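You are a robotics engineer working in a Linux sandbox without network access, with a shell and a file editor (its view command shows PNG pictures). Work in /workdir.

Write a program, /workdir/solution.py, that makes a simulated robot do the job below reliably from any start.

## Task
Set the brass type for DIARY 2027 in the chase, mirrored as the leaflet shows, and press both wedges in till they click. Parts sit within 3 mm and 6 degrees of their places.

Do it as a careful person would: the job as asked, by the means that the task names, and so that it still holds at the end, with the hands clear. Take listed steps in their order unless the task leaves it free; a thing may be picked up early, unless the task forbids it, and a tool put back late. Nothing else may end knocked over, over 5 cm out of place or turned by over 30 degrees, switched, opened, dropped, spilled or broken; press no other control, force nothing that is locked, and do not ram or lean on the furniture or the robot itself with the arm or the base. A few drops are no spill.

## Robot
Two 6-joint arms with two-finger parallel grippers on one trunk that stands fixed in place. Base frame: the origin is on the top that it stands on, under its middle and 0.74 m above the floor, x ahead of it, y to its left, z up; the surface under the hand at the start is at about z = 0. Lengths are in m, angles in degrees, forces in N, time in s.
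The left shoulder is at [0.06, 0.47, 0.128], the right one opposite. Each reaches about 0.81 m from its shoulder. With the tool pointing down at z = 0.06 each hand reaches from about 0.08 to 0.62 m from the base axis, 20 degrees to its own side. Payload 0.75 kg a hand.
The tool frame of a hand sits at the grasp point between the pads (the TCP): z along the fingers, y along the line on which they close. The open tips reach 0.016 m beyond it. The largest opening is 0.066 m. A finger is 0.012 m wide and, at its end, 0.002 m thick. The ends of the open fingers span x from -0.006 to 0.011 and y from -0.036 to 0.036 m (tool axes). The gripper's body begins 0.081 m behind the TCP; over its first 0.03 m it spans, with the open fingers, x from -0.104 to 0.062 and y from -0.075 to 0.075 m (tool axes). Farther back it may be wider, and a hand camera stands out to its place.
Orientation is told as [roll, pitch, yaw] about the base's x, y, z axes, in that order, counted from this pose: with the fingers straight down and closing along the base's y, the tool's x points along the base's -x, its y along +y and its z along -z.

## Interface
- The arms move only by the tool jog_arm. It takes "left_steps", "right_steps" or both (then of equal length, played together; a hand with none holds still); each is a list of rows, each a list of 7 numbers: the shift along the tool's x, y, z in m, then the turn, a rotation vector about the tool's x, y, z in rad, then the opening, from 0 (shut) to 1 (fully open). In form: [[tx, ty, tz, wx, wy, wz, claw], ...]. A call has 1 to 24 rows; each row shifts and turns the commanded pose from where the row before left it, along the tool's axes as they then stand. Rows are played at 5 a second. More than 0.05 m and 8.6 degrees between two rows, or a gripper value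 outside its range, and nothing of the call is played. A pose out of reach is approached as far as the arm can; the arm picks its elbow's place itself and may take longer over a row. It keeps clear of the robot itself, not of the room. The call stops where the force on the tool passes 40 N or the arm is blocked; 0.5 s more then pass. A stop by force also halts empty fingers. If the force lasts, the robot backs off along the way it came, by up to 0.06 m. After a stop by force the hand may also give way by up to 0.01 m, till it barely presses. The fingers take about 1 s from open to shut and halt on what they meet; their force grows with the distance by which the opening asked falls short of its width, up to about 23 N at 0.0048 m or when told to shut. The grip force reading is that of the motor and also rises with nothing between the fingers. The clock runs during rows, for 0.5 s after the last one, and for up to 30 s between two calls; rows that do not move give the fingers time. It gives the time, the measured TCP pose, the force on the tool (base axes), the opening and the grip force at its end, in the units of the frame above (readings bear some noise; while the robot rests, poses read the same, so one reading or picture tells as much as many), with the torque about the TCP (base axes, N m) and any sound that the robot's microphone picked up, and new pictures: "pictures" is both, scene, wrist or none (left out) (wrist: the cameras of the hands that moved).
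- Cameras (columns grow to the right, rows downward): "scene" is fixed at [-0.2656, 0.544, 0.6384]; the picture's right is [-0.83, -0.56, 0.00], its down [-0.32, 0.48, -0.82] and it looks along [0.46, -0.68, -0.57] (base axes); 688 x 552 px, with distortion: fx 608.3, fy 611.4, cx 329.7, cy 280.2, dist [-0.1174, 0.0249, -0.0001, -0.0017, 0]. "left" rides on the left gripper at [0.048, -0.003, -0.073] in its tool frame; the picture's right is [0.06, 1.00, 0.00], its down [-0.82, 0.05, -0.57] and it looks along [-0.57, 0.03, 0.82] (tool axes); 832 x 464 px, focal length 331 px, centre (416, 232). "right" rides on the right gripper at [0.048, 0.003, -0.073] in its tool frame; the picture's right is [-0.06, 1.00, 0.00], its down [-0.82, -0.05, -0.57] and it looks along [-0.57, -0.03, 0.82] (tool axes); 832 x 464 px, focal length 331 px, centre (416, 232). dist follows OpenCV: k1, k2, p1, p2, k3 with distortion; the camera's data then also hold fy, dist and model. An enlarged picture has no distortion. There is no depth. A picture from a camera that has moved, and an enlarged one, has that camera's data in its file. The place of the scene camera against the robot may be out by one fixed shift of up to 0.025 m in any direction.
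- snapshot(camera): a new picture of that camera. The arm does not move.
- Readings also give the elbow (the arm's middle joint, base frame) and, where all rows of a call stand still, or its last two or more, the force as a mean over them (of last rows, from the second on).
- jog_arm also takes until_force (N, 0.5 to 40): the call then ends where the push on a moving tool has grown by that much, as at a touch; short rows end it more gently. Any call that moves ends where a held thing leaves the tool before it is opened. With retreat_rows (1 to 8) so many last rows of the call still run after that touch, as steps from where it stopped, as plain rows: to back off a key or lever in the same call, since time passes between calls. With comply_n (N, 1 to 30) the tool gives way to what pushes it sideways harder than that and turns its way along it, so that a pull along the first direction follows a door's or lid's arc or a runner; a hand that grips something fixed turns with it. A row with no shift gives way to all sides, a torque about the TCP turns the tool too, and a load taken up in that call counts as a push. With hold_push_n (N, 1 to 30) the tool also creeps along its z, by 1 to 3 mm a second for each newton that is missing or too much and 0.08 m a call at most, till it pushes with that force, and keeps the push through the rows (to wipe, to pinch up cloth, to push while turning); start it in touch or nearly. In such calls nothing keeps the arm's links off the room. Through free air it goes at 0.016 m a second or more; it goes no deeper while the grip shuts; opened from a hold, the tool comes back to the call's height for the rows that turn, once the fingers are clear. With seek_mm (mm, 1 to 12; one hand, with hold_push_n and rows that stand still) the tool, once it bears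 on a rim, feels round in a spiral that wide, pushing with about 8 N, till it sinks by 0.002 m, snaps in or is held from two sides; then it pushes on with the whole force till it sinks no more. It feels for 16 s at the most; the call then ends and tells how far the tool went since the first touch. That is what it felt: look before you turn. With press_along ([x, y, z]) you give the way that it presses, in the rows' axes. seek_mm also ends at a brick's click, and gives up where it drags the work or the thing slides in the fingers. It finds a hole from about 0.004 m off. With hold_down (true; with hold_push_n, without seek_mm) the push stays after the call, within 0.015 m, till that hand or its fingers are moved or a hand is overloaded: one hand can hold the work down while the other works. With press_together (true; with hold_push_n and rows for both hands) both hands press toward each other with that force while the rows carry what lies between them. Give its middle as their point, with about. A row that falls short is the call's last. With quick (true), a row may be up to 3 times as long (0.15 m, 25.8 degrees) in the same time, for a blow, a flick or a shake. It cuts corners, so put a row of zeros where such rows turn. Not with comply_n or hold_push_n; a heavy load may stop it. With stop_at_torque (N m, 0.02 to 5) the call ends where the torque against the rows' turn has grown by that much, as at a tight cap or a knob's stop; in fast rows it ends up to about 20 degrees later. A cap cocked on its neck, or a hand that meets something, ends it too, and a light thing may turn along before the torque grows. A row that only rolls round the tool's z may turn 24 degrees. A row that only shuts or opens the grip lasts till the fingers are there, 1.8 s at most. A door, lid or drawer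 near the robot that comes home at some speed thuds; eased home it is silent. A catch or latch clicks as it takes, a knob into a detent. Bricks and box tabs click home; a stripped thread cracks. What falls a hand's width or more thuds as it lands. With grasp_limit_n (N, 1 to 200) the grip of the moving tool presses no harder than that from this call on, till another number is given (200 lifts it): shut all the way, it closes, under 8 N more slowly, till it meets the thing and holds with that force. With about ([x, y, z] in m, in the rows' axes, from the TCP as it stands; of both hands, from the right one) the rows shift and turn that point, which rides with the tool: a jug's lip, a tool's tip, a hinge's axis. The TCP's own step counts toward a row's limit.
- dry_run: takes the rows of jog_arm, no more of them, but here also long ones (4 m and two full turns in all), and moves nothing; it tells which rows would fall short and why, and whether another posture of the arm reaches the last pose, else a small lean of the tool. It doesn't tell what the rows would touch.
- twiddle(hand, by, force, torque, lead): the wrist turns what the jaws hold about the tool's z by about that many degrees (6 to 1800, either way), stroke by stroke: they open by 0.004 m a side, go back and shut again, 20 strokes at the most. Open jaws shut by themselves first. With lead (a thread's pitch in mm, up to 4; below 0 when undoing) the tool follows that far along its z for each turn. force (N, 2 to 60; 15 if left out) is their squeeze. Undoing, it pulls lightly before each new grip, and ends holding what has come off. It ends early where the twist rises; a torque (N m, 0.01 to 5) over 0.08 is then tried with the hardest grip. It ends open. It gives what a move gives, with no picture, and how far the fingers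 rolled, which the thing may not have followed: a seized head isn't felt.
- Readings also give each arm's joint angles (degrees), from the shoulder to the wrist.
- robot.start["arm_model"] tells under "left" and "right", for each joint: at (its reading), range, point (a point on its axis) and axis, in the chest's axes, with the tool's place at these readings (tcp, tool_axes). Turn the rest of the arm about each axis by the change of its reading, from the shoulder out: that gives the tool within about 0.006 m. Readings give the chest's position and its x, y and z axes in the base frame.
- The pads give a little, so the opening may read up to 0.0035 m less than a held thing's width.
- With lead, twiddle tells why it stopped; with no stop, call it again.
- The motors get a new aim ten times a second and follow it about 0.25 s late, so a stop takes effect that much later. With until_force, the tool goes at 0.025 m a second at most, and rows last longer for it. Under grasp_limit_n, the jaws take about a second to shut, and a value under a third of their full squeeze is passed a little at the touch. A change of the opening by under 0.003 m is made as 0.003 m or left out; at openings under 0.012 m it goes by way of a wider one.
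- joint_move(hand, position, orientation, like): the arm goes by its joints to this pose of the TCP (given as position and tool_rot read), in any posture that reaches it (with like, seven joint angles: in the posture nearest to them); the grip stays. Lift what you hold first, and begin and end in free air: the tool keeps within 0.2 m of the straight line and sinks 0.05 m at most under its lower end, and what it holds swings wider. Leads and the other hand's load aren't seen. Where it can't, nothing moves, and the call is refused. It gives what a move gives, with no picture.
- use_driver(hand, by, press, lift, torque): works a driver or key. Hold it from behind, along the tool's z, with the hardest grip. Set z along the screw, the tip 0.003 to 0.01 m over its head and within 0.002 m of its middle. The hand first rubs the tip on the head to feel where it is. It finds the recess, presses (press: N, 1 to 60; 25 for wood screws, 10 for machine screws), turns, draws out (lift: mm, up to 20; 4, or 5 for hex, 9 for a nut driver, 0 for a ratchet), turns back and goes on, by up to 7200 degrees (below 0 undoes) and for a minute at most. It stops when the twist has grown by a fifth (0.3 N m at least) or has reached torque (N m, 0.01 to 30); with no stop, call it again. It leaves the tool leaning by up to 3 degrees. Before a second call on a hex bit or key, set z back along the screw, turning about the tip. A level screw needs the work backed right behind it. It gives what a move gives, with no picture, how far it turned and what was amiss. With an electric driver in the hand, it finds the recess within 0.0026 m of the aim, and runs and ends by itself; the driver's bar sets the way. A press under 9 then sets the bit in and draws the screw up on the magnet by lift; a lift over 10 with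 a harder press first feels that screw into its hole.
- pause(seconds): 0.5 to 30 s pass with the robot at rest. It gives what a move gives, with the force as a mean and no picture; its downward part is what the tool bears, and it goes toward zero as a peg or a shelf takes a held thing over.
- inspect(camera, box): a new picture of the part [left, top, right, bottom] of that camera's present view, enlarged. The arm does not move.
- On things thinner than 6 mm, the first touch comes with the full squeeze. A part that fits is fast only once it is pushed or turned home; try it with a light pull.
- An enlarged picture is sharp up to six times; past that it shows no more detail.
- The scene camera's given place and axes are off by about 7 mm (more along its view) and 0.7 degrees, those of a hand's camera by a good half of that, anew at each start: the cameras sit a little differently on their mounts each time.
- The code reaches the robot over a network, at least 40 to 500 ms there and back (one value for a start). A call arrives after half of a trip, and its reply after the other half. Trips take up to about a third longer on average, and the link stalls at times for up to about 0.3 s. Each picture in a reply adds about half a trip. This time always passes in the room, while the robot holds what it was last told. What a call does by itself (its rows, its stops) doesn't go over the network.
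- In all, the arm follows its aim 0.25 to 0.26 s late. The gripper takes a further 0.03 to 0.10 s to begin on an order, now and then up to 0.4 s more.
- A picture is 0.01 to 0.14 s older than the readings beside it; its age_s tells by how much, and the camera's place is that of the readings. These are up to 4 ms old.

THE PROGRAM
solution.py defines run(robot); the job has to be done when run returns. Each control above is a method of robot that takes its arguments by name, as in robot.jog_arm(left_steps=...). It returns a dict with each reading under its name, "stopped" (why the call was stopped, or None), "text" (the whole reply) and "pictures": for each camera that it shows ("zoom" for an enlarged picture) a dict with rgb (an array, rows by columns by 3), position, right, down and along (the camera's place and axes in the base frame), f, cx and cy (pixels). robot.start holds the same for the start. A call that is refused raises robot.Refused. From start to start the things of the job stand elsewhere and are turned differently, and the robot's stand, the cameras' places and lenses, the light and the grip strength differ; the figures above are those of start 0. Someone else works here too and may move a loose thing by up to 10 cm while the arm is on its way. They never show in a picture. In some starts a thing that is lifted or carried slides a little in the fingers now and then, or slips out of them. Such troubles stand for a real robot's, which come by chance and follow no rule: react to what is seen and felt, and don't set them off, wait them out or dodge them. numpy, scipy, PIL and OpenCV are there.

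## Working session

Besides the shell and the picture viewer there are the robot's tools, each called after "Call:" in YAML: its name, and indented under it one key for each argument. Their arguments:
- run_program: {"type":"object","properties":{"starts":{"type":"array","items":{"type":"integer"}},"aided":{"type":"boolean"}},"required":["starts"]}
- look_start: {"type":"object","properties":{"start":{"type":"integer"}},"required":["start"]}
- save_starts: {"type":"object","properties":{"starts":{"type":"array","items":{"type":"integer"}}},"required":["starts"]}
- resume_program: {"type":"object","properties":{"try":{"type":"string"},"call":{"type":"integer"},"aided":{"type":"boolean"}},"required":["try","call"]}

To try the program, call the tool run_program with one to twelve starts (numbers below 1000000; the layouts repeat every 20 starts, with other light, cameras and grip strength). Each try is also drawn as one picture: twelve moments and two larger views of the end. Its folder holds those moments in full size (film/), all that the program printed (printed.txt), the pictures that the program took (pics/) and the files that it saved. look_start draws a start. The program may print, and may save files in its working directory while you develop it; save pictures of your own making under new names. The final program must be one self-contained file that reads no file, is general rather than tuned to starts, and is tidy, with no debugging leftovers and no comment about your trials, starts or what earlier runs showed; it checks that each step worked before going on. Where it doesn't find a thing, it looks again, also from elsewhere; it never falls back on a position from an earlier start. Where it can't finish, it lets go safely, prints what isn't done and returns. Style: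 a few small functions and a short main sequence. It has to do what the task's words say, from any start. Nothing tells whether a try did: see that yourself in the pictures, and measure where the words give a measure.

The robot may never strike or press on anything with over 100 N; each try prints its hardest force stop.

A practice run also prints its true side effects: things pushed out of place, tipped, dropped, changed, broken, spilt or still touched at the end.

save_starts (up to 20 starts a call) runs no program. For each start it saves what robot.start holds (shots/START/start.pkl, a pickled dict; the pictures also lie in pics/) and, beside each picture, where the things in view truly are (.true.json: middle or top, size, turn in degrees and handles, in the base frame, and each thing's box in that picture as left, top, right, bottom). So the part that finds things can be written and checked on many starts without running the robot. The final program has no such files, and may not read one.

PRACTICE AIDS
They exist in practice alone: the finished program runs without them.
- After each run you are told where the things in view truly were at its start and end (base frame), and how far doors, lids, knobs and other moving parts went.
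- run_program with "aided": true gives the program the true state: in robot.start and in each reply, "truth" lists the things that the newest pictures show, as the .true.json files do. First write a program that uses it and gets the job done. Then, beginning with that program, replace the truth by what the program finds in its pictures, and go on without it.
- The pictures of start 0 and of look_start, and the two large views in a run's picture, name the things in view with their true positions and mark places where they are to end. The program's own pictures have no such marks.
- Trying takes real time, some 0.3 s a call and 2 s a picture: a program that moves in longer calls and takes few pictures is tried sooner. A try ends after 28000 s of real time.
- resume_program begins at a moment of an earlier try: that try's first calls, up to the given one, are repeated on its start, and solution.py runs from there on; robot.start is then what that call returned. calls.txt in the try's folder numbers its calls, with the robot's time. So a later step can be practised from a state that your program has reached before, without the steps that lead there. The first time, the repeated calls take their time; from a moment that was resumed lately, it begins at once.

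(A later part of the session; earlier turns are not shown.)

```bash
cd /workdir && cat parts/80_plan.py parts/85_handle.py
```

```text
# ---------------------------------------------------------------- choosing a grip

HOVER, POISED, PLAY = 45 * MM, 15 * MM, 13 * MM
Move = collections.namedtuple("Move", "arm grip play seat stop")


@functools.lru_cache
def grips_for(name):
    """Grips in a piece's frame: across each pair of its sides, coming from all round."""
    tips = shift(z={"quad": 4.5, "wedge": 5}.get(name, 3.5) * MM)
    across = [tips @ turn(Z, yaw * DEG) for yaw in (0, 90, 180, 270)] + [turn(X, 90 * DEG), turn(X, -90 * DEG)]
    return np.array([frame @ turn(Y, lean * DEG) @ pose(DOWN) for frame in across for lean in range(0, 360, 5)])


def span(name, grip):
    return round(2 * np.abs(grip[:3, 1]) @ SHAPES[name].half, 4)


def stations(grips):
    """Where the hand has to be for a grip: backed off from it, at it, and above it."""
    return np.array([grips @ shift(z=-HOVER), grips, shift(z=HOVER) @ grips])


def effort(arm, grips):
    """Prices grips in the base frame by their lean and by the nearness of joint limits."""
    lean = np.arccos(np.clip(-grips[..., 2, 2], -1, 1))
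    costs = np.full(lean.shape, np.inf)
    sane = (lean < 58 * DEG) & (np.abs(grips[..., 2, 1]) < 0.55) & (grips[..., 2, :] @ [-0.108, 0, -0.096, 1] > 0)
    spare = arm.spare(arm.solve(stations(grips[sane]))).min(0)
    costs[sane] = np.where(spare > 2 * DEG, (lean[sane] / (30 * DEG)) ** 2 + 2 * np.exp(-spare / (6 * DEG)), np.inf)
    return costs


def hazard(arm, grip, opening, blocks):
    ends = stations(grip)
    grips = np.r_[ends, (ends[::2] + 2 * grip) / 3, (2 * ends[::2] + grip) / 3]
    gap = min(hand_clearance(grips, opening, blocks).min(), forearm_clearance(arm, arm.solve(ends), blocks).min())
    return 2 * np.exp(-gap / (2 * MM)) if gap > 0.7 * MM else np.inf


def prices(bench, name, place, blocks=None, wanted=True, play=PLAY):
    """The cost, for each arm, of each grip on a piece in some pose; with blocks, what is in the way counts too."""
    grips = grips_for(name)
    costs = np.where(wanted, [effort(arm, place @ grips) for arm in bench.arms], np.inf)
    for side, k in np.argwhere(np.isfinite(costs)) if blocks else ():
        costs[side, k] += hazard(bench.arms[side], place @ grips[k], span(name, grips[k]) + play, blocks)
    return costs


def taking_prices(bench, piece, play):
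    """Prices the grips on a piece where it lies; close to an arm's base, the robot is asked what it allows."""
    lowest = piece.pose[2, 3] - np.abs(piece.pose[2, :3]) @ SHAPES[piece.name].half
    place = shift(z=max(bench.floor(piece.pose[:3, 3]) - lowest, 0)) @ piece.pose
    costs = prices(bench, piece.name, place, bench.blocks(piece), play=play)
    if np.isinf(costs).all():
        costs = prices(bench, piece.name, place, bench.solids(piece), play=play)
        for side, k in np.argwhere(np.isfinite(costs)):
            grip = grips_for(piece.name)[k]
            if not bench.arms[side].allowed(stations(place @ grip), span(piece.name, grip) + play):
                costs[side, k] = np.inf
    return costs


def blindness(arm, grips):
    """Prices grips in the chase's frame by how little of the chase the hand's camera sees past the fingers."""
    cameras, edges = inverse(grips @ arm.mount), SHAPES["chase"].edges
    x, y, z = np.moveaxis(edges[:, :3] @ np.swapaxes(cameras[:, :3, :3], 1, 2) + cameras[:, None, :3, 3], -1, 0)
    return 6 * np.exp(-((np.abs(x) < 0.6 * z) & (-0.62 * z < y) & (y < -0.15 * z)).sum(1) / 12)


def free_spots(bench, piece):
    """Points on the table or in a tray that are well away from everything but this piece."""
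    spots = np.array([(x, y, 0) for x in np.arange(0.1, 0.48, 0.025) for y in np.arange(-0.36, 0.37, 0.025)
                      if np.hypot(x, y) > 0.15])
    room = np.minimum(bench.room(spots, piece), 50 * MM)
    chosen = []
    for spot in spots[np.argsort(0.02 * norm(spots - bench.chase[:3, 3], axis=1) - room)[:(room > 26 * MM).sum()]]:
        if all(norm(spot - other) > 0.045 for other in chosen):
            chosen.append(spot)
    return [spot + Z * bench.floor(spot) for spot in chosen]


def free_places(bench, piece):
    """Poses in which a piece could be set down: the handiest way up, as it lies now, or any way if it is upside down."""
    up = piece.pose[2, :3]
    steady = [posture @ twin for posture in postures(piece.name) for twin in SHAPES[piece.name].twins
              if (abs(posture[2, 0]) if piece.name == "wedge" else posture[2, 2]) > 0.9
              or (posture @ twin)[2, :3] @ up > 0.9 or up[2] < -0.7]
    return [shift(*spot) @ posture for spot in free_spots(bench, piece) for posture in steady]


def plan(bench, piece, seat, play, regrasp_cost):
    """Gives an arm, a grip, and either the seat or a pose on the table from which the seat is easier to reach."""
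    name, grips, blocks = piece.name, grips_for(piece.name), bench.blocks(piece)
    seats = [seat @ twin for twin in SHAPES[name].twins]
    taking = taking_prices(bench, piece, play)
    setting = np.array([prices(bench, name, bench.chase @ one, blocks, np.abs(grips[:, 1, 1]) > 0.9)
                        + [blindness(arm, shift(z=POISED) @ one @ grips) for arm in bench.arms] for one in seats])
    twin, side, k = np.unravel_index(np.argmin(taking + setting), setting.shape)
    best = (taking + setting).min(), Move(bench.arms[side], grips[k], play, seat=seats[twin], stop=None)
    if best[0] < regrasp_cost:
        return best[1]
    setting = setting.min(0)
    wanted = np.isfinite(taking) | np.isfinite(setting)

    def total(place, here):
        distance = norm(place[:3, 3] - bench.chase[:3, 3])
        remote = 30 - 10 * place[2, 2] * (name != "wedge") + 10 * distance
        return regrasp_cost + 2 * distance + (taking + here).min() + min((here + setting).min(), remote)

    rough = [(total(place, prices(bench, name, place, None, wanted)), place) for place in free_places(bench, piece)]
    for cost, place in sorted(rough, key=lambda option: option[0])[:150]:
        if cost + 1 >= best[0]:
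            break
        here = prices(bench, name, place, blocks, wanted)
        side, k = np.unravel_index(np.argmin(taking + here), here.shape)
        if total(place, here) < best[0]:
            best = total(place, here), Move(bench.arms[side], grips[k], play, seat=None, stop=place)
    return best[1] if best[0] < np.inf else None


# ---------------------------------------------------------------- taking pieces and putting them down

AHEAD = (416, 135)


def carried(arm):
    return arm.grip() @ arm.in_hand


def holding(arm):
    """Tells whether the fingers stand as far apart as the held piece is wide."""
    return abs(arm.width + MM - span(arm.held.name, inverse(arm.in_hand))) < 3.5 * MM


def see_held(bench, arm, view):
    """Measures how the held piece sits between the fingers; a slide is believed only where it fits clearly better."""
    def fit(reach, along, about):
        axes = np.kron(np.eye(2), arm.mount[:3, :3])
        prior = axes.T @ np.diag(1 / np.array([along, 0.4 * MM, along, DEG, about, DEG]) ** 2) @ axes
        return fit_shape(view, SHAPES[arm.held.name], inverse(arm.mount) @ arm.in_hand, reach, prior, boxes, 100)

    boxes = surroundings(bench, view, piece_at(arm.held.name, carried(arm), 0))
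    steady, slid = fit(2.5 * MM, 0.7 * MM, 0.6 * DEG), fit(9 * MM, 4 * MM, 10 * DEG)
    best = slid if slid.score > 1.15 * steady.score else steady
    note("   held", view.number, round(steady.score, 2), round(slid.score, 2), round(best.seen), np.round(step_between(arm.in_hand, arm.mount @ best.pose) * U, 1), arm.width)
    if best.score < 0.22 or not holding(arm):
        raise Trouble(f"the {arm.held.name} is not seen between the fingers")
    arm.in_hand = arm.mount @ best.pose


def come_down_on(bench, arm, piece, grip, play):
    """Takes a last look at a piece and brings the fingers round it, opened wider than it by some play."""
    arm.open(span(piece.name, grip) + play)
    bench.travel(arm, arm.solve(piece.pose @ grip @ shift(z=-HOVER)))
    view = close_up(arm, piece.pose[:3, 3])
    found = polish(bench, view, piece, surroundings(bench, view, piece))
    note("   hover", view.number, round(found.merit, 2), np.round(step_between(piece.pose, found.pose) * U, 1))
    moved, turned = gap_between(piece.pose, found.pose)
    if not believable(found) or moved > 8 * MM or turned > 12 * DEG:
        raise Trouble(f"the {piece.name} does not lie as it did")
    piece.pose = found.pose
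    arm.settle(piece.pose @ grip @ shift(z=-18 * MM), 2 * MM)
    arm.settle(piece.pose @ grip)


def pick(bench, arm, piece, grip, play):
    come_down_on(bench, arm, piece, grip, play)
    in_hand = pose(inverse(grip)[:3, :3], apply(inverse(arm.grip()), piece.pose[:3, 3]) * [1, 0, 1])
    arm.open(0)
    arm.held, arm.in_hand = piece, in_hand
    bench.loose = [other for other in bench.loose if other is not piece]
    note("   gripped", arm.width, np.round(step_between(inverse(grip), in_hand) * U, 1))
    squeeze = span(piece.name, grip) - arm.width
    if not holding(arm):
        bench.loose.append(let_go(arm))
        raise Trouble(f"the fingers did not close on the {piece.name}")
    if piece.name != "quad":
        bench.squeezes.append(squeeze)
    elif abs(squeeze - np.median(bench.squeezes) - 0.35 * MM) > 0.6 * MM:
        bench.loose.append(let_go(arm))
        piece.pose, piece.known = piece.pose @ turn(Z, 90 * DEG), abs(squeeze) < 2.5 * MM and abs(grip[2, 1]) < 0.5
        raise Trouble("the quad's width shows that it lies the other way round")
    arm.slide(shift(z=HOVER) @ arm.grip())
    see_held(bench, arm, arm.look(2, AHEAD))


def let_go(arm):
    """Opens the fingers and backs off; gives the piece, with the pose in which it was left."""
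    piece, piece.pose = arm.held, carried(arm)
    arm.held = None
    arm.open(max(arm.width + MM, span(piece.name, inverse(arm.in_hand))) + PLAY)
    arm.slide(arm.grip() @ shift(z=-HOVER))
    return piece


def put_down(bench, arm, place):
    bench.travel(arm, arm.solve(shift(z=HOVER) @ place @ inverse(arm.in_hand)))
    with contextlib.suppress(Trouble):
        see_held(bench, arm, arm.look(2, AHEAD))
    arm.settle(shift(z=8 * MM) @ place @ inverse(arm.in_hand), 2 * MM)
    arm.slide(shift(z=-0.5 * MM) @ place @ inverse(arm.in_hand), 2 * MM, free=False)
    bench.loose.append(let_go(arm))


# ---------------------------------------------------------------- setting pieces in the chase

TILT, ASIDE, DIPPED = 9 * DEG, 4 * MM, 9.7 * MM


def see_chase(bench, arm, view, unsure):
    """Measures from close by where the chase lies; tells whether enough of it was seen."""
    blocks = bench.pieces() + ([block(carried(arm), SHAPES[arm.held.name].half)] if arm.held else [])
    fit = fit_shape(view, SHAPES["chase"], inverse(view.camera) @ level(bench.chase), 2 * unsure + MM,
                    doubt(view, unsure, 0.8 * MM, 0.3 * DEG, unsure / 0.07), occluders(view, blocks), 80)
    note("   chase", view.number, round(fit.score, 2), round(fit.seen), np.round(step_between(bench.chase, view.camera @ fit.pose) * U, 2))
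    seen = fit.score > 0.15 and fit.seen > 9
    if seen:
        bench.chase = view.camera @ fit.pose
    return seen


def sight(bench, arm, zoom=2, unsure=0.7 * MM):
    view = arm.look(zoom, AHEAD)
    see_held(bench, arm, view)
    return see_chase(bench, arm, view, unsure)


def misplacement(bench, arm, place):
    """How far the held piece is from a pose in the chase's frame."""
    return step_between(place, inverse(bench.chase) @ carried(arm))


def cocked(place, side, aside, height, tilt=TILT):
    """A pose over a place in a slot, with the piece's edge on one side raised and the piece shifted that way."""
    foot = shift(*place[:2, 3], SLOT_FLOOR)
    return shift(0, side * aside, height) @ foot @ turn(X, side * tilt) @ inverse(foot) @ place


def grip_for(bench, arm, place):
    """The grip's pose that puts the held piece at a pose in the chase's frame."""
    grip = bench.chase @ place @ inverse(arm.in_hand)
    if leeway(arm.solve(grip)) < -1 * DEG:
        raise Trouble(f"the {arm.held.name} has turned too far in the fingers")
    return grip


def easier_side(bench, arm, seat):
    def cost(side):
        grip = bench.chase @ cocked(seat, side, ASIDE, POISED) @ inverse(arm.in_hand)
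        return effort(arm, grip[None])[0] + hazard(arm, grip, arm.width, bench.blocks()), -arm.spare(arm.solve(grip))

    return min((1, -1), key=cost)


def vantage(bench, arm, place):
    """Joint angles, high over a pose in the chase's frame, from which the camera sees the chase past the fingers."""
    offsets = np.array(list(itertools.product(range(-60, 61, 30), (-30, 0, 30), [48]))) * MM
    grips = np.array([shift(*offset) for offset in offsets]) @ place @ inverse(arm.in_hand)
    joints = arm.solve(bench.chase @ grips)
    barred = (arm.spare(joints) < 0) | (clearance(arm, joints, bench.blocks()) < 5 * MM)
    return joints[np.argmin(blindness(arm, grips) + 10 * norm(offsets[:, :2], axis=1) + 10 * barred)]


def line_up(bench, arm, place):
    """Brings the held piece, by sight, to just above the rim over a pose in the chase's frame."""
    bench.travel(arm, vantage(bench, arm, place))
    seen = sight(bench, arm, 1.6, 3 * MM)
    arm.settle(grip_for(bench, arm, shift(z=30 * MM) @ place), 2 * MM)
    if not (sight(bench, arm, 2, 1 * MM if seen else 3 * MM) or seen):
        raise Trouble("the chase is not where it was")
    for _ in range(3):
        arm.settle(grip_for(bench, arm, shift(z=POISED) @ place))
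        sight(bench, arm)
        error = misplacement(bench, arm, shift(z=POISED) @ place)
        note("   error", np.round(error * U, 2))
        if np.all(np.abs(error) < [1.5 * MM, 1.5 * MM, 2 * MM, 1.5 * DEG, 1.5 * DEG, 1.2 * DEG]):
            break


def lower(bench, arm, place, side, height):
    """Dips the piece's low edge into the slot, moves it up to the wall, and rights it on the way down."""
    def move(*where):
        arm.slide(grip_for(bench, arm, cocked(place, side, *where)), 1.5 * MM, free=False)
        note("   lower", side, np.round(np.array(where[:2]) * 1e3, 1), np.round(step_between(place, inverse(bench.chase) @ carried(arm)) * U, 1), arm.force)
        return misplacement(bench, arm, place)[2]

    for deeper in (0, 1.5 * MM, 3 * MM):
        if move(ASIDE, DIPPED - deeper) < DIPPED + 0.6 * MM:
            break
    for beyond in (2 * MM, 3 * MM, 4 * MM):
        move(-beyond, DIPPED)
        reached = move(-0.7 * MM, 5 * MM, 0.7 * TILT)
        if not 7.3 * MM < reached < 10.3 * MM:
            break
    if reached > 7.3 * MM:
        return False
    move(0, height, 0)
    sight(bench, arm)
    error = misplacement(bench, arm, shift(z=height) @ place)
    return error[2] < 3 * MM + height and abs(error[1]) < 2.5 * MM and norm(error[3:]) < 12 * DEG


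def slide_home(bench, arm, seat):
    for beyond in np.array([1, 2.5, 4]) * MM:
        arm.slide(grip_for(bench, arm, shift(beyond, 0, 0.7 * MM) @ seat), 1.5 * MM, free=False)
        note("   home", np.round(misplacement(bench, arm, seat) * U, 1), arm.force)
        if misplacement(bench, arm, seat)[0] > -0.6 * MM:
            break


def insert(bench, arm, seat, room):
    """Lowers the held piece a little short of its seat, elsewhere at each attempt, and slides it home."""
    wedge, side = arm.held.name == "wedge", easier_side(bench, arm, seat)
    arm.held.earlier_clicks = bench.clicks()
    for gap in np.array([1, 2, 0]) * MM if wedge else room + np.array([4, 6.5, 3]) * MM:
        line_up(bench, arm, cocked(shift(-gap) @ seat, side, ASIDE, 0))
        if lower(bench, arm, shift(-gap) @ seat, side, 3 * MM if wedge else 1 * MM):
            break
        arm.slide(shift(z=HOVER) @ arm.grip(), free=False)
    else:
        raise Trouble(f"the {arm.held.name} does not go into its slot")
    if not wedge:
        slide_home(bench, arm, seat)
    piece = let_go(arm)
    bench.loose.append(piece)
    confirm(bench, arm, piece, seat)


def seated(bench, view, piece, seat):
    """Measures a piece that was just set; gives how far it stands short of its seat, or None if it isn't in it.

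    The I is narrower than the fingers, so it may stand further off until the next type pushes it home.
    """
    before = bench.chase
    see_chase(bench, view.arm, view, 2 * MM)
    place = bench.chase @ inverse(before) @ piece.pose
    boxes = surroundings(bench, view, piece)
    found = max((polish(bench, view, piece_at(piece.name, guess, 0), boxes, 3)
                 for guess in (bench.chase @ seat, place, place @ turn(Z, np.pi))), key=lambda fit: fit.evidence)
    piece.pose = found.pose
    error = min((step_between(seat @ twin, inverse(bench.chase) @ found.pose) for twin in SHAPES[piece.name].twins), key=norm)
    note("   placed", view.number, piece.name, round(found.merit, 2), np.round(error * U, 1))
    piece.known = found.merit > 0.3
    allowed = np.array([7 if piece.name == "I" else 4, 4, 4]) * MM
    if piece.known and np.all(np.abs(error[:3]) < allowed) and norm(error[3:]) < 10 * DEG:
        return max(-error[0], 0)


def confirm(bench, arm, piece, seat):
    """Counts a piece as placed once it is seen in its seat, if need be from a second viewpoint."""
    short = seated(bench, arm.look(1.8, AHEAD), piece, seat)
    if short is None:
        spot = (bench.chase @ seat)[:3, 3]
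        short = seated(bench, close_up(approach(bench, spot) or arm, spot, 0.2), piece, seat)
    if short is None:
        bench.dropped.add(piece.name)
        raise Trouble(f"the {piece.name} does not sit in its place")
    for other in bench.row(seat[1, 3]):
        pushed = max(other.short - short, 0)
        other.pose, other.short = shift(pushed) @ other.pose, other.short - pushed
    piece.pose, piece.short = shift(-short) @ seat, short
    bench.loose = [other for other in bench.loose if other is not piece]
    bench.placed.append(piece)


def lock(bench):
    """Presses the wedge that was set last down with shut fingers, harder and harder till it clicks."""
    wedge = bench.placed[-1]
    if bench.clicks() > wedge.earlier_clicks:
        return
    top = shift(*wedge.pose[:3, 3] + Z * SHAPES["wedge"].half[2])
    grips = np.array([top @ turn(Z, yaw * DEG) @ turn(X, roll * DEG) @ turn(Y, pitch * DEG) @ pose(DOWN)
                      for yaw in range(0, 360, 15) for roll in (-8, 0, 8) for pitch in (-16, -8, 0, 8, 16)])
    costs = np.array([effort(arm, bench.chase @ grips) + blindness(arm, grips) for arm in bench.arms])
    side, k = np.unravel_index(costs.argmin(), costs.shape)
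    arm = bench.arms[side]
    arm.open(0)
    for height in (HOVER, 12 * MM):
        bench.travel(arm, arm.solve(shift(z=height) @ bench.chase @ grips[k]))
        if not see_chase(bench, arm, arm.look(1.6, AHEAD), 2 * MM):
            raise Trouble("the chase is not where it was")
    grip = bench.chase @ grips[k]
    arm.settle(shift(z=7 * MM) @ grip)
    arm.slide(shift(z=1.5 * MM) @ grip, 2 * MM, free=False)
    for force in range(4, 45, 4):
        grip[2, 3] = arm.grip()[2, 3]
        arm.push(grip, -force * Z)
        note("   press", force, np.round(step_between(bench.chase @ grips[k], arm.grip()) * U, 1), arm.force, arm.clicks)
        if bench.clicks() > wedge.earlier_clicks or norm(arm.force) > 34:
            break
    arm.push(grip, 0.1 * Z)
    arm.slide(shift(z=HOVER) @ grip, free=False)
    if bench.clicks() == wedge.earlier_clicks:
        raise Trouble("a wedge did not click")
```

```bash
cd /workdir && cat parts/87_fallen.py parts/90_main.py; cat dev/logging.inc; cat dev/p_drop.py; cat dev/load.py dev/w.py dev/ed.py
```

```text
# ---------------------------------------------------------------- pieces that have fallen on the chase

PLAN = np.stack(np.meshgrid(np.arange(-78, 78), np.arange(-56, 56), 33), -1)[:, :, 0] * MM


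def as_set(bench, view):
    """Masks of where a picture should show the set faces, the tops of their types, their brass, and red."""
    faces, tops, brass, red = np.zeros((4,) + view.free.shape, np.float32)
    to_camera = inverse(view.camera) @ bench.chase
    view.fill(red, apply(to_camera, rectangle(-33, 33, 34, 50, 20) * MM), 1)
    for piece in bench.placed:
        shape = SHAPES[piece.name]
        place = fit_shape(view, shape, to_camera @ piece.pose, 5 * MM, doubt(view, 2 * MM, 0.5 * MM, 0.5 * DEG, 2 * DEG)).pose
        body = apply(place, corners(-shape.half - 2 * MM, shape.half + 2 * MM))
        if piece.name == "wedge":
            view.fill(red, body, 1)
        if piece.name in FACES:
            view.fill(brass, body, 1)
            view.fill(tops, apply(place, corners(-shape.half, shape.half)[1::2]), 1)
            rings = [apply(place, np.insert(points, 2, 11.5, axis=1) * MM) for points in shape.rings]
            cv2.fillPoly(faces, [np.int32(16 * view.pixel(points)) for points in rings], 1, shift=4)
    return faces, tops, brass, red


def oddness(bench, view):
    """High where a picture of the chase shows brass or red that isn't set, or other faces than were set."""
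    faces, tops, brass, red = as_set(bench, view)
    shine = view.brass * view.smooth[..., 1]
    lit = np.clip(2 * shine / (np.percentile(np.r_[shine[faces * view.free > 0], 0], 70) + 1) - 0.7, 0, 1)
    unlike = 2.5 * np.abs(cv2.GaussianBlur(lit - faces, (0, 0), view.f / view.camera[2, 3] * MM))
    return np.float32((np.where(tops, unlike, view.brass * (1 - brass)) + view.red * (1 - red)) * view.free)


def odd_spot(bench, target):
    """Looks at a part of the chase; gives the middle of what does not belong on it, or None."""
    view = (approach(bench, target) or bench.busy).look(1.6)
    if not see_chase(bench, view.arm, view, 2 * MM):
        raise Trouble("the chase is not where it was")
    pixels = view.pixel(apply(inverse(view.camera) @ bench.chase, PLAN))
    odd = cv2.GaussianBlur(sample(oddness(bench, view), pixels), (0, 0), 6)
    note("   odd", view.number, round(float(odd.max()), 2))
    if odd.max() > 0.35:
        near = norm(PLAN - PLAN.reshape(-1, 3)[odd.argmax()], axis=2) < 22 * MM
        pixel = pixels[near & (odd > 0.5 * odd.max())].mean(0)
        return view.on_plane(pixel, bench.floor(view.on_plane(pixel, 40 * MM)) + 14 * MM)


def plain_grip(bench, arms, points, blocks):
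    """The arm, grip and opening, at the lowest handy one of some points, whose fingers are free till they are shut."""
    axes = [turn(Z, heading(bench.chase) + yaw * DEG) @ turn(Y, pitch * DEG) @ pose(DOWN)
            for yaw in range(0, 360, 30) for pitch in range(-30, 31, 15)]
    grips = np.array([shift(*point) @ one for point in points for one in axes])
    best = np.inf, None
    for arm, opening in itertools.product(arms, (54 * MM, 40 * MM)):
        for grip, cost in zip(grips, effort(arm, grips) + grips[:, 2, 3] / (3 * MM) - opening / (15 * MM)):
            if cost < best[0]:
                cost += max(hazard(arm, grip, opening * part, blocks) for part in (0, 0.5, 1))
                best = min(best, (cost, (arm, grip, opening)), key=lambda option: option[0])
    if not best[1]:
        raise Trouble("no hand can take a piece from where it lies")
    return best[1]


def fish_out(bench, piece):
    """Pinches a piece that lies askew or hemmed in, just as it lies, and lets it go on the open table."""
    blocks = bench.blocks(piece)
    arm, grip, opening = plain_grip(bench, bench.arms, [(*piece.pose[:2, 3], z * MM) for z in (4, 14, 24, 30, 37)], blocks)
    _, release, _ = plain_grip(bench, [arm], [spot + 14 * MM * Z for spot in free_spots(bench, piece)], blocks)
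    arm.open(opening)
    bench.travel(arm, arm.solve(grip @ shift(z=-HOVER)))
    arm.settle(grip @ shift(z=-22 * MM), 2 * MM)
    arm.slide(grip, 3 * MM, free=False)
    arm.open(0)
    note("   fished", piece.name, show(inverse(bench.chase) @ grip), opening, arm.width, np.round(step_between(grip, arm.grip()) * U, 1))
    arm.slide(shift(z=HOVER) @ grip)
    if arm.width > 5 * MM:
        bench.loose = [other for other in bench.loose if other is not piece]
        piece.pose = shift(*release[:3, 3])
        arm.held, arm.in_hand = piece, inverse(release) @ piece.pose
        put_down(bench, arm, piece.pose)
    arm.open(FULL_OPENING)


def clear_chase(bench, name):
    """Takes a dropped piece off the chase for as long as one is seen there."""
    for x in (30 * MM, -30 * MM):
        for _ in range(3):
            spot = odd_spot(bench, apply(bench.chase, [x, 0, RIM]))
            spot = None if spot is None else odd_spot(bench, spot)
            if spot is None:
                break
            piece = piece_at(name, shift(*spot), 2)
            bench.loose = [other for other in bench.loose if other.name not in (name, "brass") or not together(other, piece)]
            if any(together(other, piece) for other in bench.loose):
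                break
            bench.loose = [other for other in bench.loose if not bench.on_chase(other.pose[:3, 3])] + [piece]
            fish_out(bench, piece)


# ---------------------------------------------------------------- the job

LINES = {SLOT_SIDE: ("D", "I", "A", "R", "Y"), -SLOT_SIDE: ("2", "0", "2", "7", "quad")}


def candidates(bench, name, tried):
    """The loose pieces that may be the one named, the likeliest first."""
    named = sorted((piece for piece in bench.loose if piece.name == name), key=lambda piece: -piece.merit)
    unread = [piece for piece in bench.loose if piece.name == "brass" and name in FACES]
    return [piece for piece in named + unread if not any(together(piece, other) for other in tried)]


def find(bench, name):
    """Gives a loose piece of this name, just measured; looks round again for one that is not where it was."""
    for piece in bench.loose:
        if piece.known and piece.name == name:
            piece.known = False
            return piece
    if name in bench.dropped:
        clear_chase(bench, name)
    tried = []
    for pattern in (None, dict(across=(0.27,)), dict(distance=0.33, across=(0.12, 0.42))):
        if pattern:
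            survey(bench, name == "quad", **pattern)
        while candidates(bench, name, tried):
            guess = candidates(bench, name, tried)[0]
            arm = approach(bench, guess.pose[:3, 3])
            if arm:
                view = arm.look(1.6)
                take_stock(bench, [view])
                if name == "quad":
                    home_in(bench, view, guess)
            for piece in candidates(bench, name, tried):
                if arm and together(piece, guess) and examine(bench, arm, piece, name):
                    bench.loose = [other for other in bench.loose if other is piece or not other.name == name == "quad"]
                    return piece
            tried.append(guess)
            bench.loose = [piece for piece in bench.loose if piece is not guess or name != "quad"]
    raise Trouble(f"the {name} can't be found")


def look_round(bench):
    """Lists what lies on the table; the grey quad is hard to tell from afar, so it is made sure of at once."""
    survey(bench)
    with contextlib.suppress(Trouble):
        find(bench, "quad")


def next_seat(bench, name, line):
    """Where a piece belongs, in the chase's frame, and how far its neighbour stands short of its own seat."""
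    half, row = SHAPES[name].half, bench.row(line)
    end = SLOT_END - sum(2 * SHAPES[piece.name].half[0] for piece in row)
    x = 0.3 * MM - SLOT_END + half[0] if name == "wedge" else end - half[0]
    return shift(x, line, SLOT_FLOOR + half[2]), row[-1].short if row else 0


def set_piece(bench, name, line):
    """Brings a piece to its seat, by way of the table where no one grip serves for both."""
    seat, room = next_seat(bench, name, line)
    for regrasp_cost in (2.7, 5, 8, 12):
        piece = find(bench, name)
        move = plan(bench, piece, seat, PLAY, regrasp_cost) or plan(bench, piece, seat, PLAY / 2, regrasp_cost)
        if not move:
            fish_out(bench, piece)
            continue
        note(name, move.arm.name, show(piece.pose), "stop" if move.seat is None else "seat", np.round((piece.pose @ move.grip)[:3, 2], 2), round(move.arm.reply["time_s"]))
        pick(bench, move.arm, piece, move.grip, move.play)
        if move.seat is not None:
            return insert(bench, move.arm, move.seat, room)
        put_down(bench, move.arm, move.stop)
    raise Trouble(f"no grip brings the {name} to its seat")


def free_hand(bench):
    """Lifts the working hand clear and puts back what it holds, or notes where that has fallen."""
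    arm = bench.busy
    if not arm.synced:
        arm.sync()
    spot = arm.grip()[:3, 3]
    if spot[2] < 60 * MM:
        arm.slide(shift(z=HOVER) @ arm.grip(), free=False)
    if arm.held and holding(arm):
        put_down(bench, arm, arm.held.pose)
    elif arm.held:
        bench.loose.append(piece_at(arm.held.name, shift(*spot[:2], bench.floor(spot) + 12 * MM), 2))
        bench.dropped.add(arm.held.name)
        arm.held = None
    arm.open(FULL_OPENING)


def find_chase_again(bench, arm):
    view = bench.chase is not None and overview(bench, arm, bench.chase[:3, 3], 0.3)
    if not (view and see_chase(bench, arm, view, 3 * MM)):
        view, fit = first_sighting(bench, arm)
        bench.chase = level(view.camera @ fit.pose)


def persist(bench, step, *details):
    """Does a step; after a trouble it frees the hand, finds the chase again and starts the step afresh."""
    for attempt in range(7):
        try:
            if attempt and bench.busy:
                free_hand(bench)
                find_chase_again(bench, bench.busy)
            return step(bench, *details)
        except Trouble as trouble:
            note("TROUBLE", trouble, round(bench.arms[0].reply["time_s"]), round(bench.arms[1].reply["time_s"]))
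            print("Trouble:", trouble)
    raise Trouble("the same step went wrong too often")


def withdraw(bench):
    with contextlib.suppress(Trouble):
        free_hand(bench)
    with contextlib.suppress(Trouble):
        bench.park(bench.busy)


def run(robot):
    bench = Bench(robot)
    todo = [("find the chase", calibrate), ("look round the table", look_round)]
    todo += [(f"set the {name}", set_piece, name, line) for line, names in LINES.items() for name in names]
    for which, line in zip(("upper", "lower"), LINES):
        todo += [(f"set the {which} wedge", set_piece, "wedge", line), (f"press the {which} wedge", lock)]
    try:
        while todo:
            persist(bench, *todo[0][1:])
            todo.pop(0)
    except Trouble:
        print("Not done:", ", ".join(step[0] for step in todo))
    if bench.busy:
        withdraw(bench)
import pickle,time,traceback,sys
LOG=[]; MOVES=[]; TAG=['']; NOTES=open('notes.txt','w')
np.set_printoptions(suppress=True,linewidth=200)
U=np.repeat([1e3,1/DEG],3)
def show(T): return np.round(np.r_[T[:3,3]*1e3,Rotation.from_matrix(T[:3,:3]).as_euler('xyz',degrees=True)],1)
import warnings; warnings.filterwarnings('ignore',message='Gimbal')
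def note(*a): print(*a,file=NOTES,flush=True)
BENCH=[]
_init=Bench.__init__
def init(self,robot): _init(self,robot); BENCH.append(self)
Bench.__init__=init
def chain():
    f=sys._getframe(2); out=[]
    while f and f.f_code.co_name!='run': out.append(f.f_code.co_name); f=f.f_back
    return out
_look=Arm.look
def look(self,*a,**k):
    v=_look(self,*a,**k); v.number=len(LOG); b=BENCH[0]; c=chain()
    LOG.append(dict(tag='survey' if 'survey_views' in c else 'tour' if 'tour_chase' in c else c[0],chain=c,h=self.name,pic=dict(rgb=cv2.imencode('.jpg',v.rgb,[1,95,cv2.IMWRITE_JPEG_SAMPLING_FACTOR,cv2.IMWRITE_JPEG_SAMPLING_FACTOR_444])[1],f=v.f,cx=v.centre[0]+.5,cy=v.centre[1]+.5),joints=v.joints,width=v.width,mount=self.mount,offsets=self.offsets.copy(),tip=self.tip,time=self.reply['time_s'],
        chase=b.chase,held=self.held and self.held.name,in_hand=getattr(self,'in_hand',None),placed=[(p.name,p.pose) for p in b.placed],loose=[(p.name,p.pose) for p in b.loose]))
    return v
Arm.look=look
_play=Arm.play
def play(self,*a,**k):
    try: return _play(self,*a,**k)
    finally:
        r=self.reply
        MOVES.append(dict(h=self.name,opening=self.opening,chain=chain(),command=self.command.copy(),joints=self.joints.copy(),grip=self.grip(),force=self.force,torque=r[self.name+'_ft_torque'],width=self.width,gf=r[self.name+'_grasp_force'],time=r['time_s'],stopped=r['stopped'],lag=self.lag.terms.copy(),pic=len(LOG),extra={k:v for k,v in r.items() if not k.startswith(('left','right','chest','pictures','text','time','stopped'))}))
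        odd=[l for l in r['text'].splitlines() if not l.startswith(('left','right','chest','time'))]
        if odd and odd!=getattr(self,'odd',None): note('   TEXT',round(r['time_s']),odd)
        self.odd=odd
Arm.play=play
def dump(**k):
    with open('log.pkl','wb') as f: pickle.dump(LOG+[dict(tag='end',moves=MOVES,**k)],f)
_run=run
def run(robot):
    try: _run(robot)
    except Exception: traceback.print_exc(file=NOTES); print(traceback.format_exc()[-600:])
    finally:
        b=BENCH[0]; NOTES.flush(); dump(chase=b.chase,trays=b.trays,leaflet=b.leaflet,placed=[(p.name,p.pose) for p in b.placed])
        print('placed',len(b.placed),'clicks',[a.clicks for a in b.arms])
_line_up=line_up; DROPPED=[]
def line_up(bench,arm,place):
    k=len(bench.placed)
    rng=np.random.default_rng(int(abs(bench.robot.start['left_position'][0])*1e4)+k)
    if k not in DROPPED and rng.random()<0.4:
        DROPPED.append(k)
        off=np.array([rng.uniform(-60,60),rng.uniform(-45,45),0])*MM-place[:3,3]*[1,1,0]+Z*rng.uniform(45,70)*MM
        q=arm.solve(bench.chase@shift(*off)@place@inverse(arm.in_hand))
        if leeway(q)>0:
            bench.travel(arm,q); note('DROP',arm.held.name,show(inverse(bench.chase)@carried(arm)),len(LOG))
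            arm.open(arm.width+8*MM); arm.open(0)
            raise Trouble('test drop')
    return _line_up(bench,arm,place)
import glob,pickle,sys,time
import warnings; warnings.filterwarnings('ignore',message='Gimbal')
for f in sorted(glob.glob('/workdir/parts/*.py')):
    exec(compile(open(f).read(),f,'exec'))
sys.path[:0]=['/workdir/dev','/workdir']
from an4 import sheet
np.set_printoptions(suppress=True,linewidth=200)
def camread(p):
    u,_,vt=np.linalg.svd(np.c_[p['right'],p['down'],p['along']]); return pose(u@vt,p['position'])
def overlay(v,shape,T,im=None,col=(0,255,0),k=2,boxes=()):
    if im is None: im=cv2.resize(v.rgb,None,fx=k,fy=k,interpolation=cv2.INTER_CUBIC)
    P,t,c,w=visible_edges(v,shape,T,boxes)
    a=(v.pixel(P)-.3*t+.5)*k-.5; b=(v.pixel(P)+.3*t+.5)*k-.5
    for p,q in zip(a,b): cv2.line(im,tuple(np.int32(p*16).tolist()),tuple(np.int32(q*16).tolist()),col,1,cv2.LINE_AA,4)
    return im
def loadlog(fn):
    L=pickle.load(open(fn,'rb'))
    for l in L:
        if 'pic' in l and l['pic']['rgb'].ndim<3: l['pic']['rgb']=cv2.imdecode(l['pic']['rgb'],1)
    return L
class FakeRobot:
    def __init__(s,k): s.start=pickle.load(open(f'/workdir/shots/{k%20}/start.pkl','rb'))
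def views_of(L,arms):
    V=[]
    for l in L:
        if 'pic' not in l: continue
        a=arms[l['h']]; v=View(l['pic'],np.eye(4)); v.arm,v.joints,v.width,v.tag,v.l=a,l['joints'],l['width'],l['tag'],l; v.number=len(V); a.orient(v); V.append(v)
    return V
U=np.repeat([1e3,1/DEG],3)
def show(T): return np.round(np.r_[T[:3,3]*1e3,Rotation.from_matrix(T[:3,:3]).as_euler('xyz',degrees=True)],1)
def bench_of(run):
    k=int(run.rsplit('start',1)[1]); L=loadlog(run+'/log.pkl'); b=Bench(FakeRobot(k)); arms={a.name:a for a in b.arms}
    for l in L:
        if 'pic' in l: a=arms[l['h']]; a.mount,a.offsets,a.tip=l['mount'],l['offsets'],l['tip']
    b.chase=L[-1].get('chase'); return b,views_of(L,arms),L[-1]
NAMES={'nought':'0','two':'2','seven':'7','six':'6','quad':'quad','wedge':'wedge'}
def short(t):
    w=t['name'].split()[-1]; return NAMES.get(w,w.upper() if len(w)==1 else None)
def note(*a): print(*a)
ROWS=(("D","I","A","R","Y","wedge"),("2","0","2","7","quad","wedge"))
def rawlog(run): return pickle.load(open(f'/workdir/runs/{run}/log.pkl','rb'))
def at(run,L,n):
    """bench and view as they were at look n"""
    l=dict(L[n]); l['pic']=dict(l['pic']); l['pic']['rgb']=cv2.imdecode(l['pic']['rgb'],1) if l['pic']['rgb'].ndim<3 else l['pic']['rgb']
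    b=Bench(FakeRobot(0)); arms={a.name:a for a in b.arms}; b.unseen=[]; b.trays=L[-1]['trays']; b.leaflet=L[-1]['leaflet']
    for x in L[:n+1]: a=arms[x['h']]; a.mount,a.offsets,a.tip,a.joints,a.width=x['mount'],x['offsets'],x['tip'],x['joints'],x['width']
    v=views_of([l],arms)[0]; v.number=n; b.busy=a; b.chase=l['chase']
    b.placed=[piece_at(m,T,1) for m,T in l['placed']]; b.loose=[piece_at(m,T,1) for m,T in l['loose']]
    if l['held']: a.held,a.in_hand=piece_at(l['held'],np.eye(4),1),l['in_hand']
    return b,a,v
# usage: w.py cols scale run:n,n ...  (overlays held piece, chase and loose pieces as known after the look)
exec(open('/workdir/dev/load.py').read())
ims=[]
for spec in sys.argv[3:]:
    run,ns=spec.split(':'); L=rawlog(run)
    for n in map(int,ns.split(',')):
        b,a,v=at(run,L,n); l=L[n]
        nx=L[n+1] if 'pic' in L[n+1] else l
        im=v.rgb.copy(); ch=nx['chase']; boxes=[(inverse(v.camera)@ch@T,-SHAPES[m].half,SHAPES[m].half) for m,T in l['placed']]
        if l['held']:
            T=inverse(a.mount)@(nx['in_hand'] if nx['held'] else l['in_hand']); overlay(v,SHAPES[l['held']],T,im,(0,255,255),1); boxes.append((T,-SHAPES[l['held']].half,SHAPES[l['held']].half))
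        for m,T in nx['loose']:
            if m!='brass': overlay(v,SHAPES[m],inverse(v.camera)@T,im,(255,0,255),1)
        overlay(v,SHAPES['chase'],inverse(v.camera)@ch,im,(0,255,0),1,boxes)
        cv2.putText(im,f"{run[-2:]} {n} {l['chain'][:2][-1]}",(5,24),0,.8,(255,255,255),2); ims.append(im)
sheet(ims,int(sys.argv[1]),'pics/a.png',float(sys.argv[2]))
def sub(f,a,b):
    s=open(f).read(); assert s.count(a)==1,(f,a,s.count(a)); open(f,'w').write(s.replace(a,b))
def between(f,a,b,new):
    s=open(f).read(); i=s.index(a); j=s.index(b,i); open(f,'w').write(s[:i]+new+s[j:])
```

```bash
cd /workdir && ls runs | tail -12; grep -v -E "^   (held|chase|error|lower|home|press|TEXT)" runs/024*74/notes.txt | tail -70 | cut -c1-200
```

```text
022_start68
022_start70
023_start65
023_start66
023_start67
023_start68
023_start70
024_start66
024_start70
024_start72
024_start73
024_start74
2 right [223.6 -60.4  12.6 -89.8   0.1 150.2] stop [ 0. -0. -1.] 1504
   hover 209 0.23 [0.5 0.6 0.2 0.2 0.3 0.1]
   gripped 0.0224 [ 0.2  0.  -1.1  0.   0.   0. ]
   odd 212 0.07
   odd 213 0.09
   examine 2 215 [23.4 13.2  6.8  3.2  3.1] [0.35 0.2  0.12 0.28 0.28] [224.1 -60.6  12.7 -89.8   0.2 150.6]
2 right [224.1 -60.6  12.7 -89.8   0.2 150.6] stop [ 0. -0. -1.] 1548
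   hover 216 0.25 [0.1 0.9 0.8 0.2 0.3 0.3]
   gripped 0.0224 [-0.3  0.  -0.3  0.   0.   0. ]
   odd 219 0.07
   odd 220 0.08
   examine 2 222 [23.8 13.7  7.2  4.2  3.6] [0.36 0.21 0.13 0.08 0.29] [224.3 -60.6  12.5 -89.8   0.2 150. ]
2 right [224.3 -60.6  12.5 -89.8   0.2 150. ] stop [ 0.   -0.01 -1.  ] 1585
   hover 223 0.24 [0.7 0.1 0.3 0.3 0.3 0.2]
   gripped 0.0224 [0.1 0.  0.5 0.  0.  0. ]
TROUBLE no grip brings the 2 to its seat 758 1614
   odd 227 0.05
   odd 228 0.72
   odd 229 0.1
   examine 2 231 [19.9  6.5  2.2  1.8  0.3] [0.31 0.14 0.24 0.24 0.15] [225.  -61.2  14.9 -90.    0.1 149.4]
2 right [225.  -61.2  14.9 -90.    0.1 149.4] stop [ 0. -0. -1.] 1634
   hover 232 0.25 [-0.3  0.8 -1.4  0.1  0.2  0.6]
   gripped 0.0224 [ 0.6  0.  -0.3  0.   0.   0. ]
   odd 235 0.06
   odd 236 0.08
   examine 2 238 [23.3 13.3  7.3  7.   3.1] [0.35 0.2  0.12 0.12 0.28] [224.4 -60.8  12.8 -89.8   0.2 150.1]
2 right [224.4 -60.8  12.8 -89.8   0.2 150.1] stop [ 0. -0. -1.] 1678
   hover 239 0.26 [0.2 0.5 0.4 0.2 0.3 0.2]
   gripped 0.0224 [0.3 0.  0.1 0.  0.  0. ]
   odd 242 0.06
   odd 243 0.07
   examine 2 245 [23.3 13.5  5.2  3.4  3.3] [0.35 0.2  0.15 0.05 0.29] [224.  -61.   13.1 -89.8   0.1 149.8]
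2 right [224.  -61.   13.1 -89.8   0.1 149.8] stop [ 0. -0. -1.] 1715
   hover 246 0.24 [0.1 1.  0.7 0.2 0.1 0.5]
   gripped 0.0224 [-0.3  0.  -0.3  0.   0.   0. ]
   odd 249 0.05
   odd 250 0.09
   examine 2 252 [23.2 13.1  6.9  5.7  2.9] [0.35 0.2  0.12 0.14 0.28] [224.8 -60.5  12.5 -89.9   0.2 150. ]
2 right [224.8 -60.5  12.5 -89.9   0.2 150. ] stop [ 0. -0. -1.] 1754
   hover 253 0.25 [-0.1  1.   1.4  0.1  0.2  0.7]
   gripped 0.0224 [-0.1  0.  -0.4  0.   0.   0. ]
TROUBLE no grip brings the 2 to its seat 758 1783
   odd 257 0.06
   odd 258 0.72
   odd 259 0.1
   examine 2 261 [19.2 14.4  7.1  2.4] [0.29 0.21 0.14 0.24] [225.5 -60.9  14.5 -90.    0.1 149.5]
2 right [225.5 -60.9  14.5 -90.    0.1 149.5] stop [ 0. -0. -1.] 1803
   hover 262 0.25 [-0.5  0.6 -0.6  0.   0.1  1.1]
   gripped 0.0224 [-0.7  0.  -0.3  0.   0.   0. ]
   odd 265 0.06
   odd 266 0.08
   examine 2 268 [23.3 13.3  5.8  3.7  3.7] [0.35 0.2  0.15 0.29 0.3 ] [225.3 -61.8  12.8 -89.8   0.1 149.6]
2 right [225.3 -61.8  12.8 -89.8   0.1 149.6] stop [ 0. -0. -1.] 1845
   hover 269 0.23 [ 7.6 -4.5  0.9 -1.   9.3 -0.1]
TROUBLE the 2 does not lie as it did 758 1856
   odd 271 0.06
   odd 272 0.76
   odd 273 0.08
   examine 2 275 [20.2  6.6  2.7  2.2  0.7] [0.3  0.15 0.26 0.25 0.08] [226.2 -61.9  14.5 -90.    0.1 149.3]
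2 right [226.2 -61.9  14.5 -90.    0.1 149.3] stop [ 0. -0. -1.] 1877
   hover 276 0.22 [ 6.1 -3.7  0.6 -1.   9.6  0.3]
   gripped 0.0232 [-0.7  0.  -0.9  0.   0.   0. ]
TROUBLE the 2 is not seen between the fingers 758 1898
   odd 280 0.04
   odd 281 0.79
   odd 282 0.08
   examine 2 284 [19.7  6.6  4.3  1.2  1.2] [0.29 0.14 0.14 0.22 0.2 ] [225.9 -62.3  14.7 -90.    0.  149.7]
2 right [225.9 -62.3  14.7 -90.    0.  149.7] stop [ 0. -0. -1.] 1928
   hover 285 0.23 [ 6.8 -4.2 -1.1 -1.   9.7 -0.1]
TROUBLE the 2 does not lie as it did 758 1941
```

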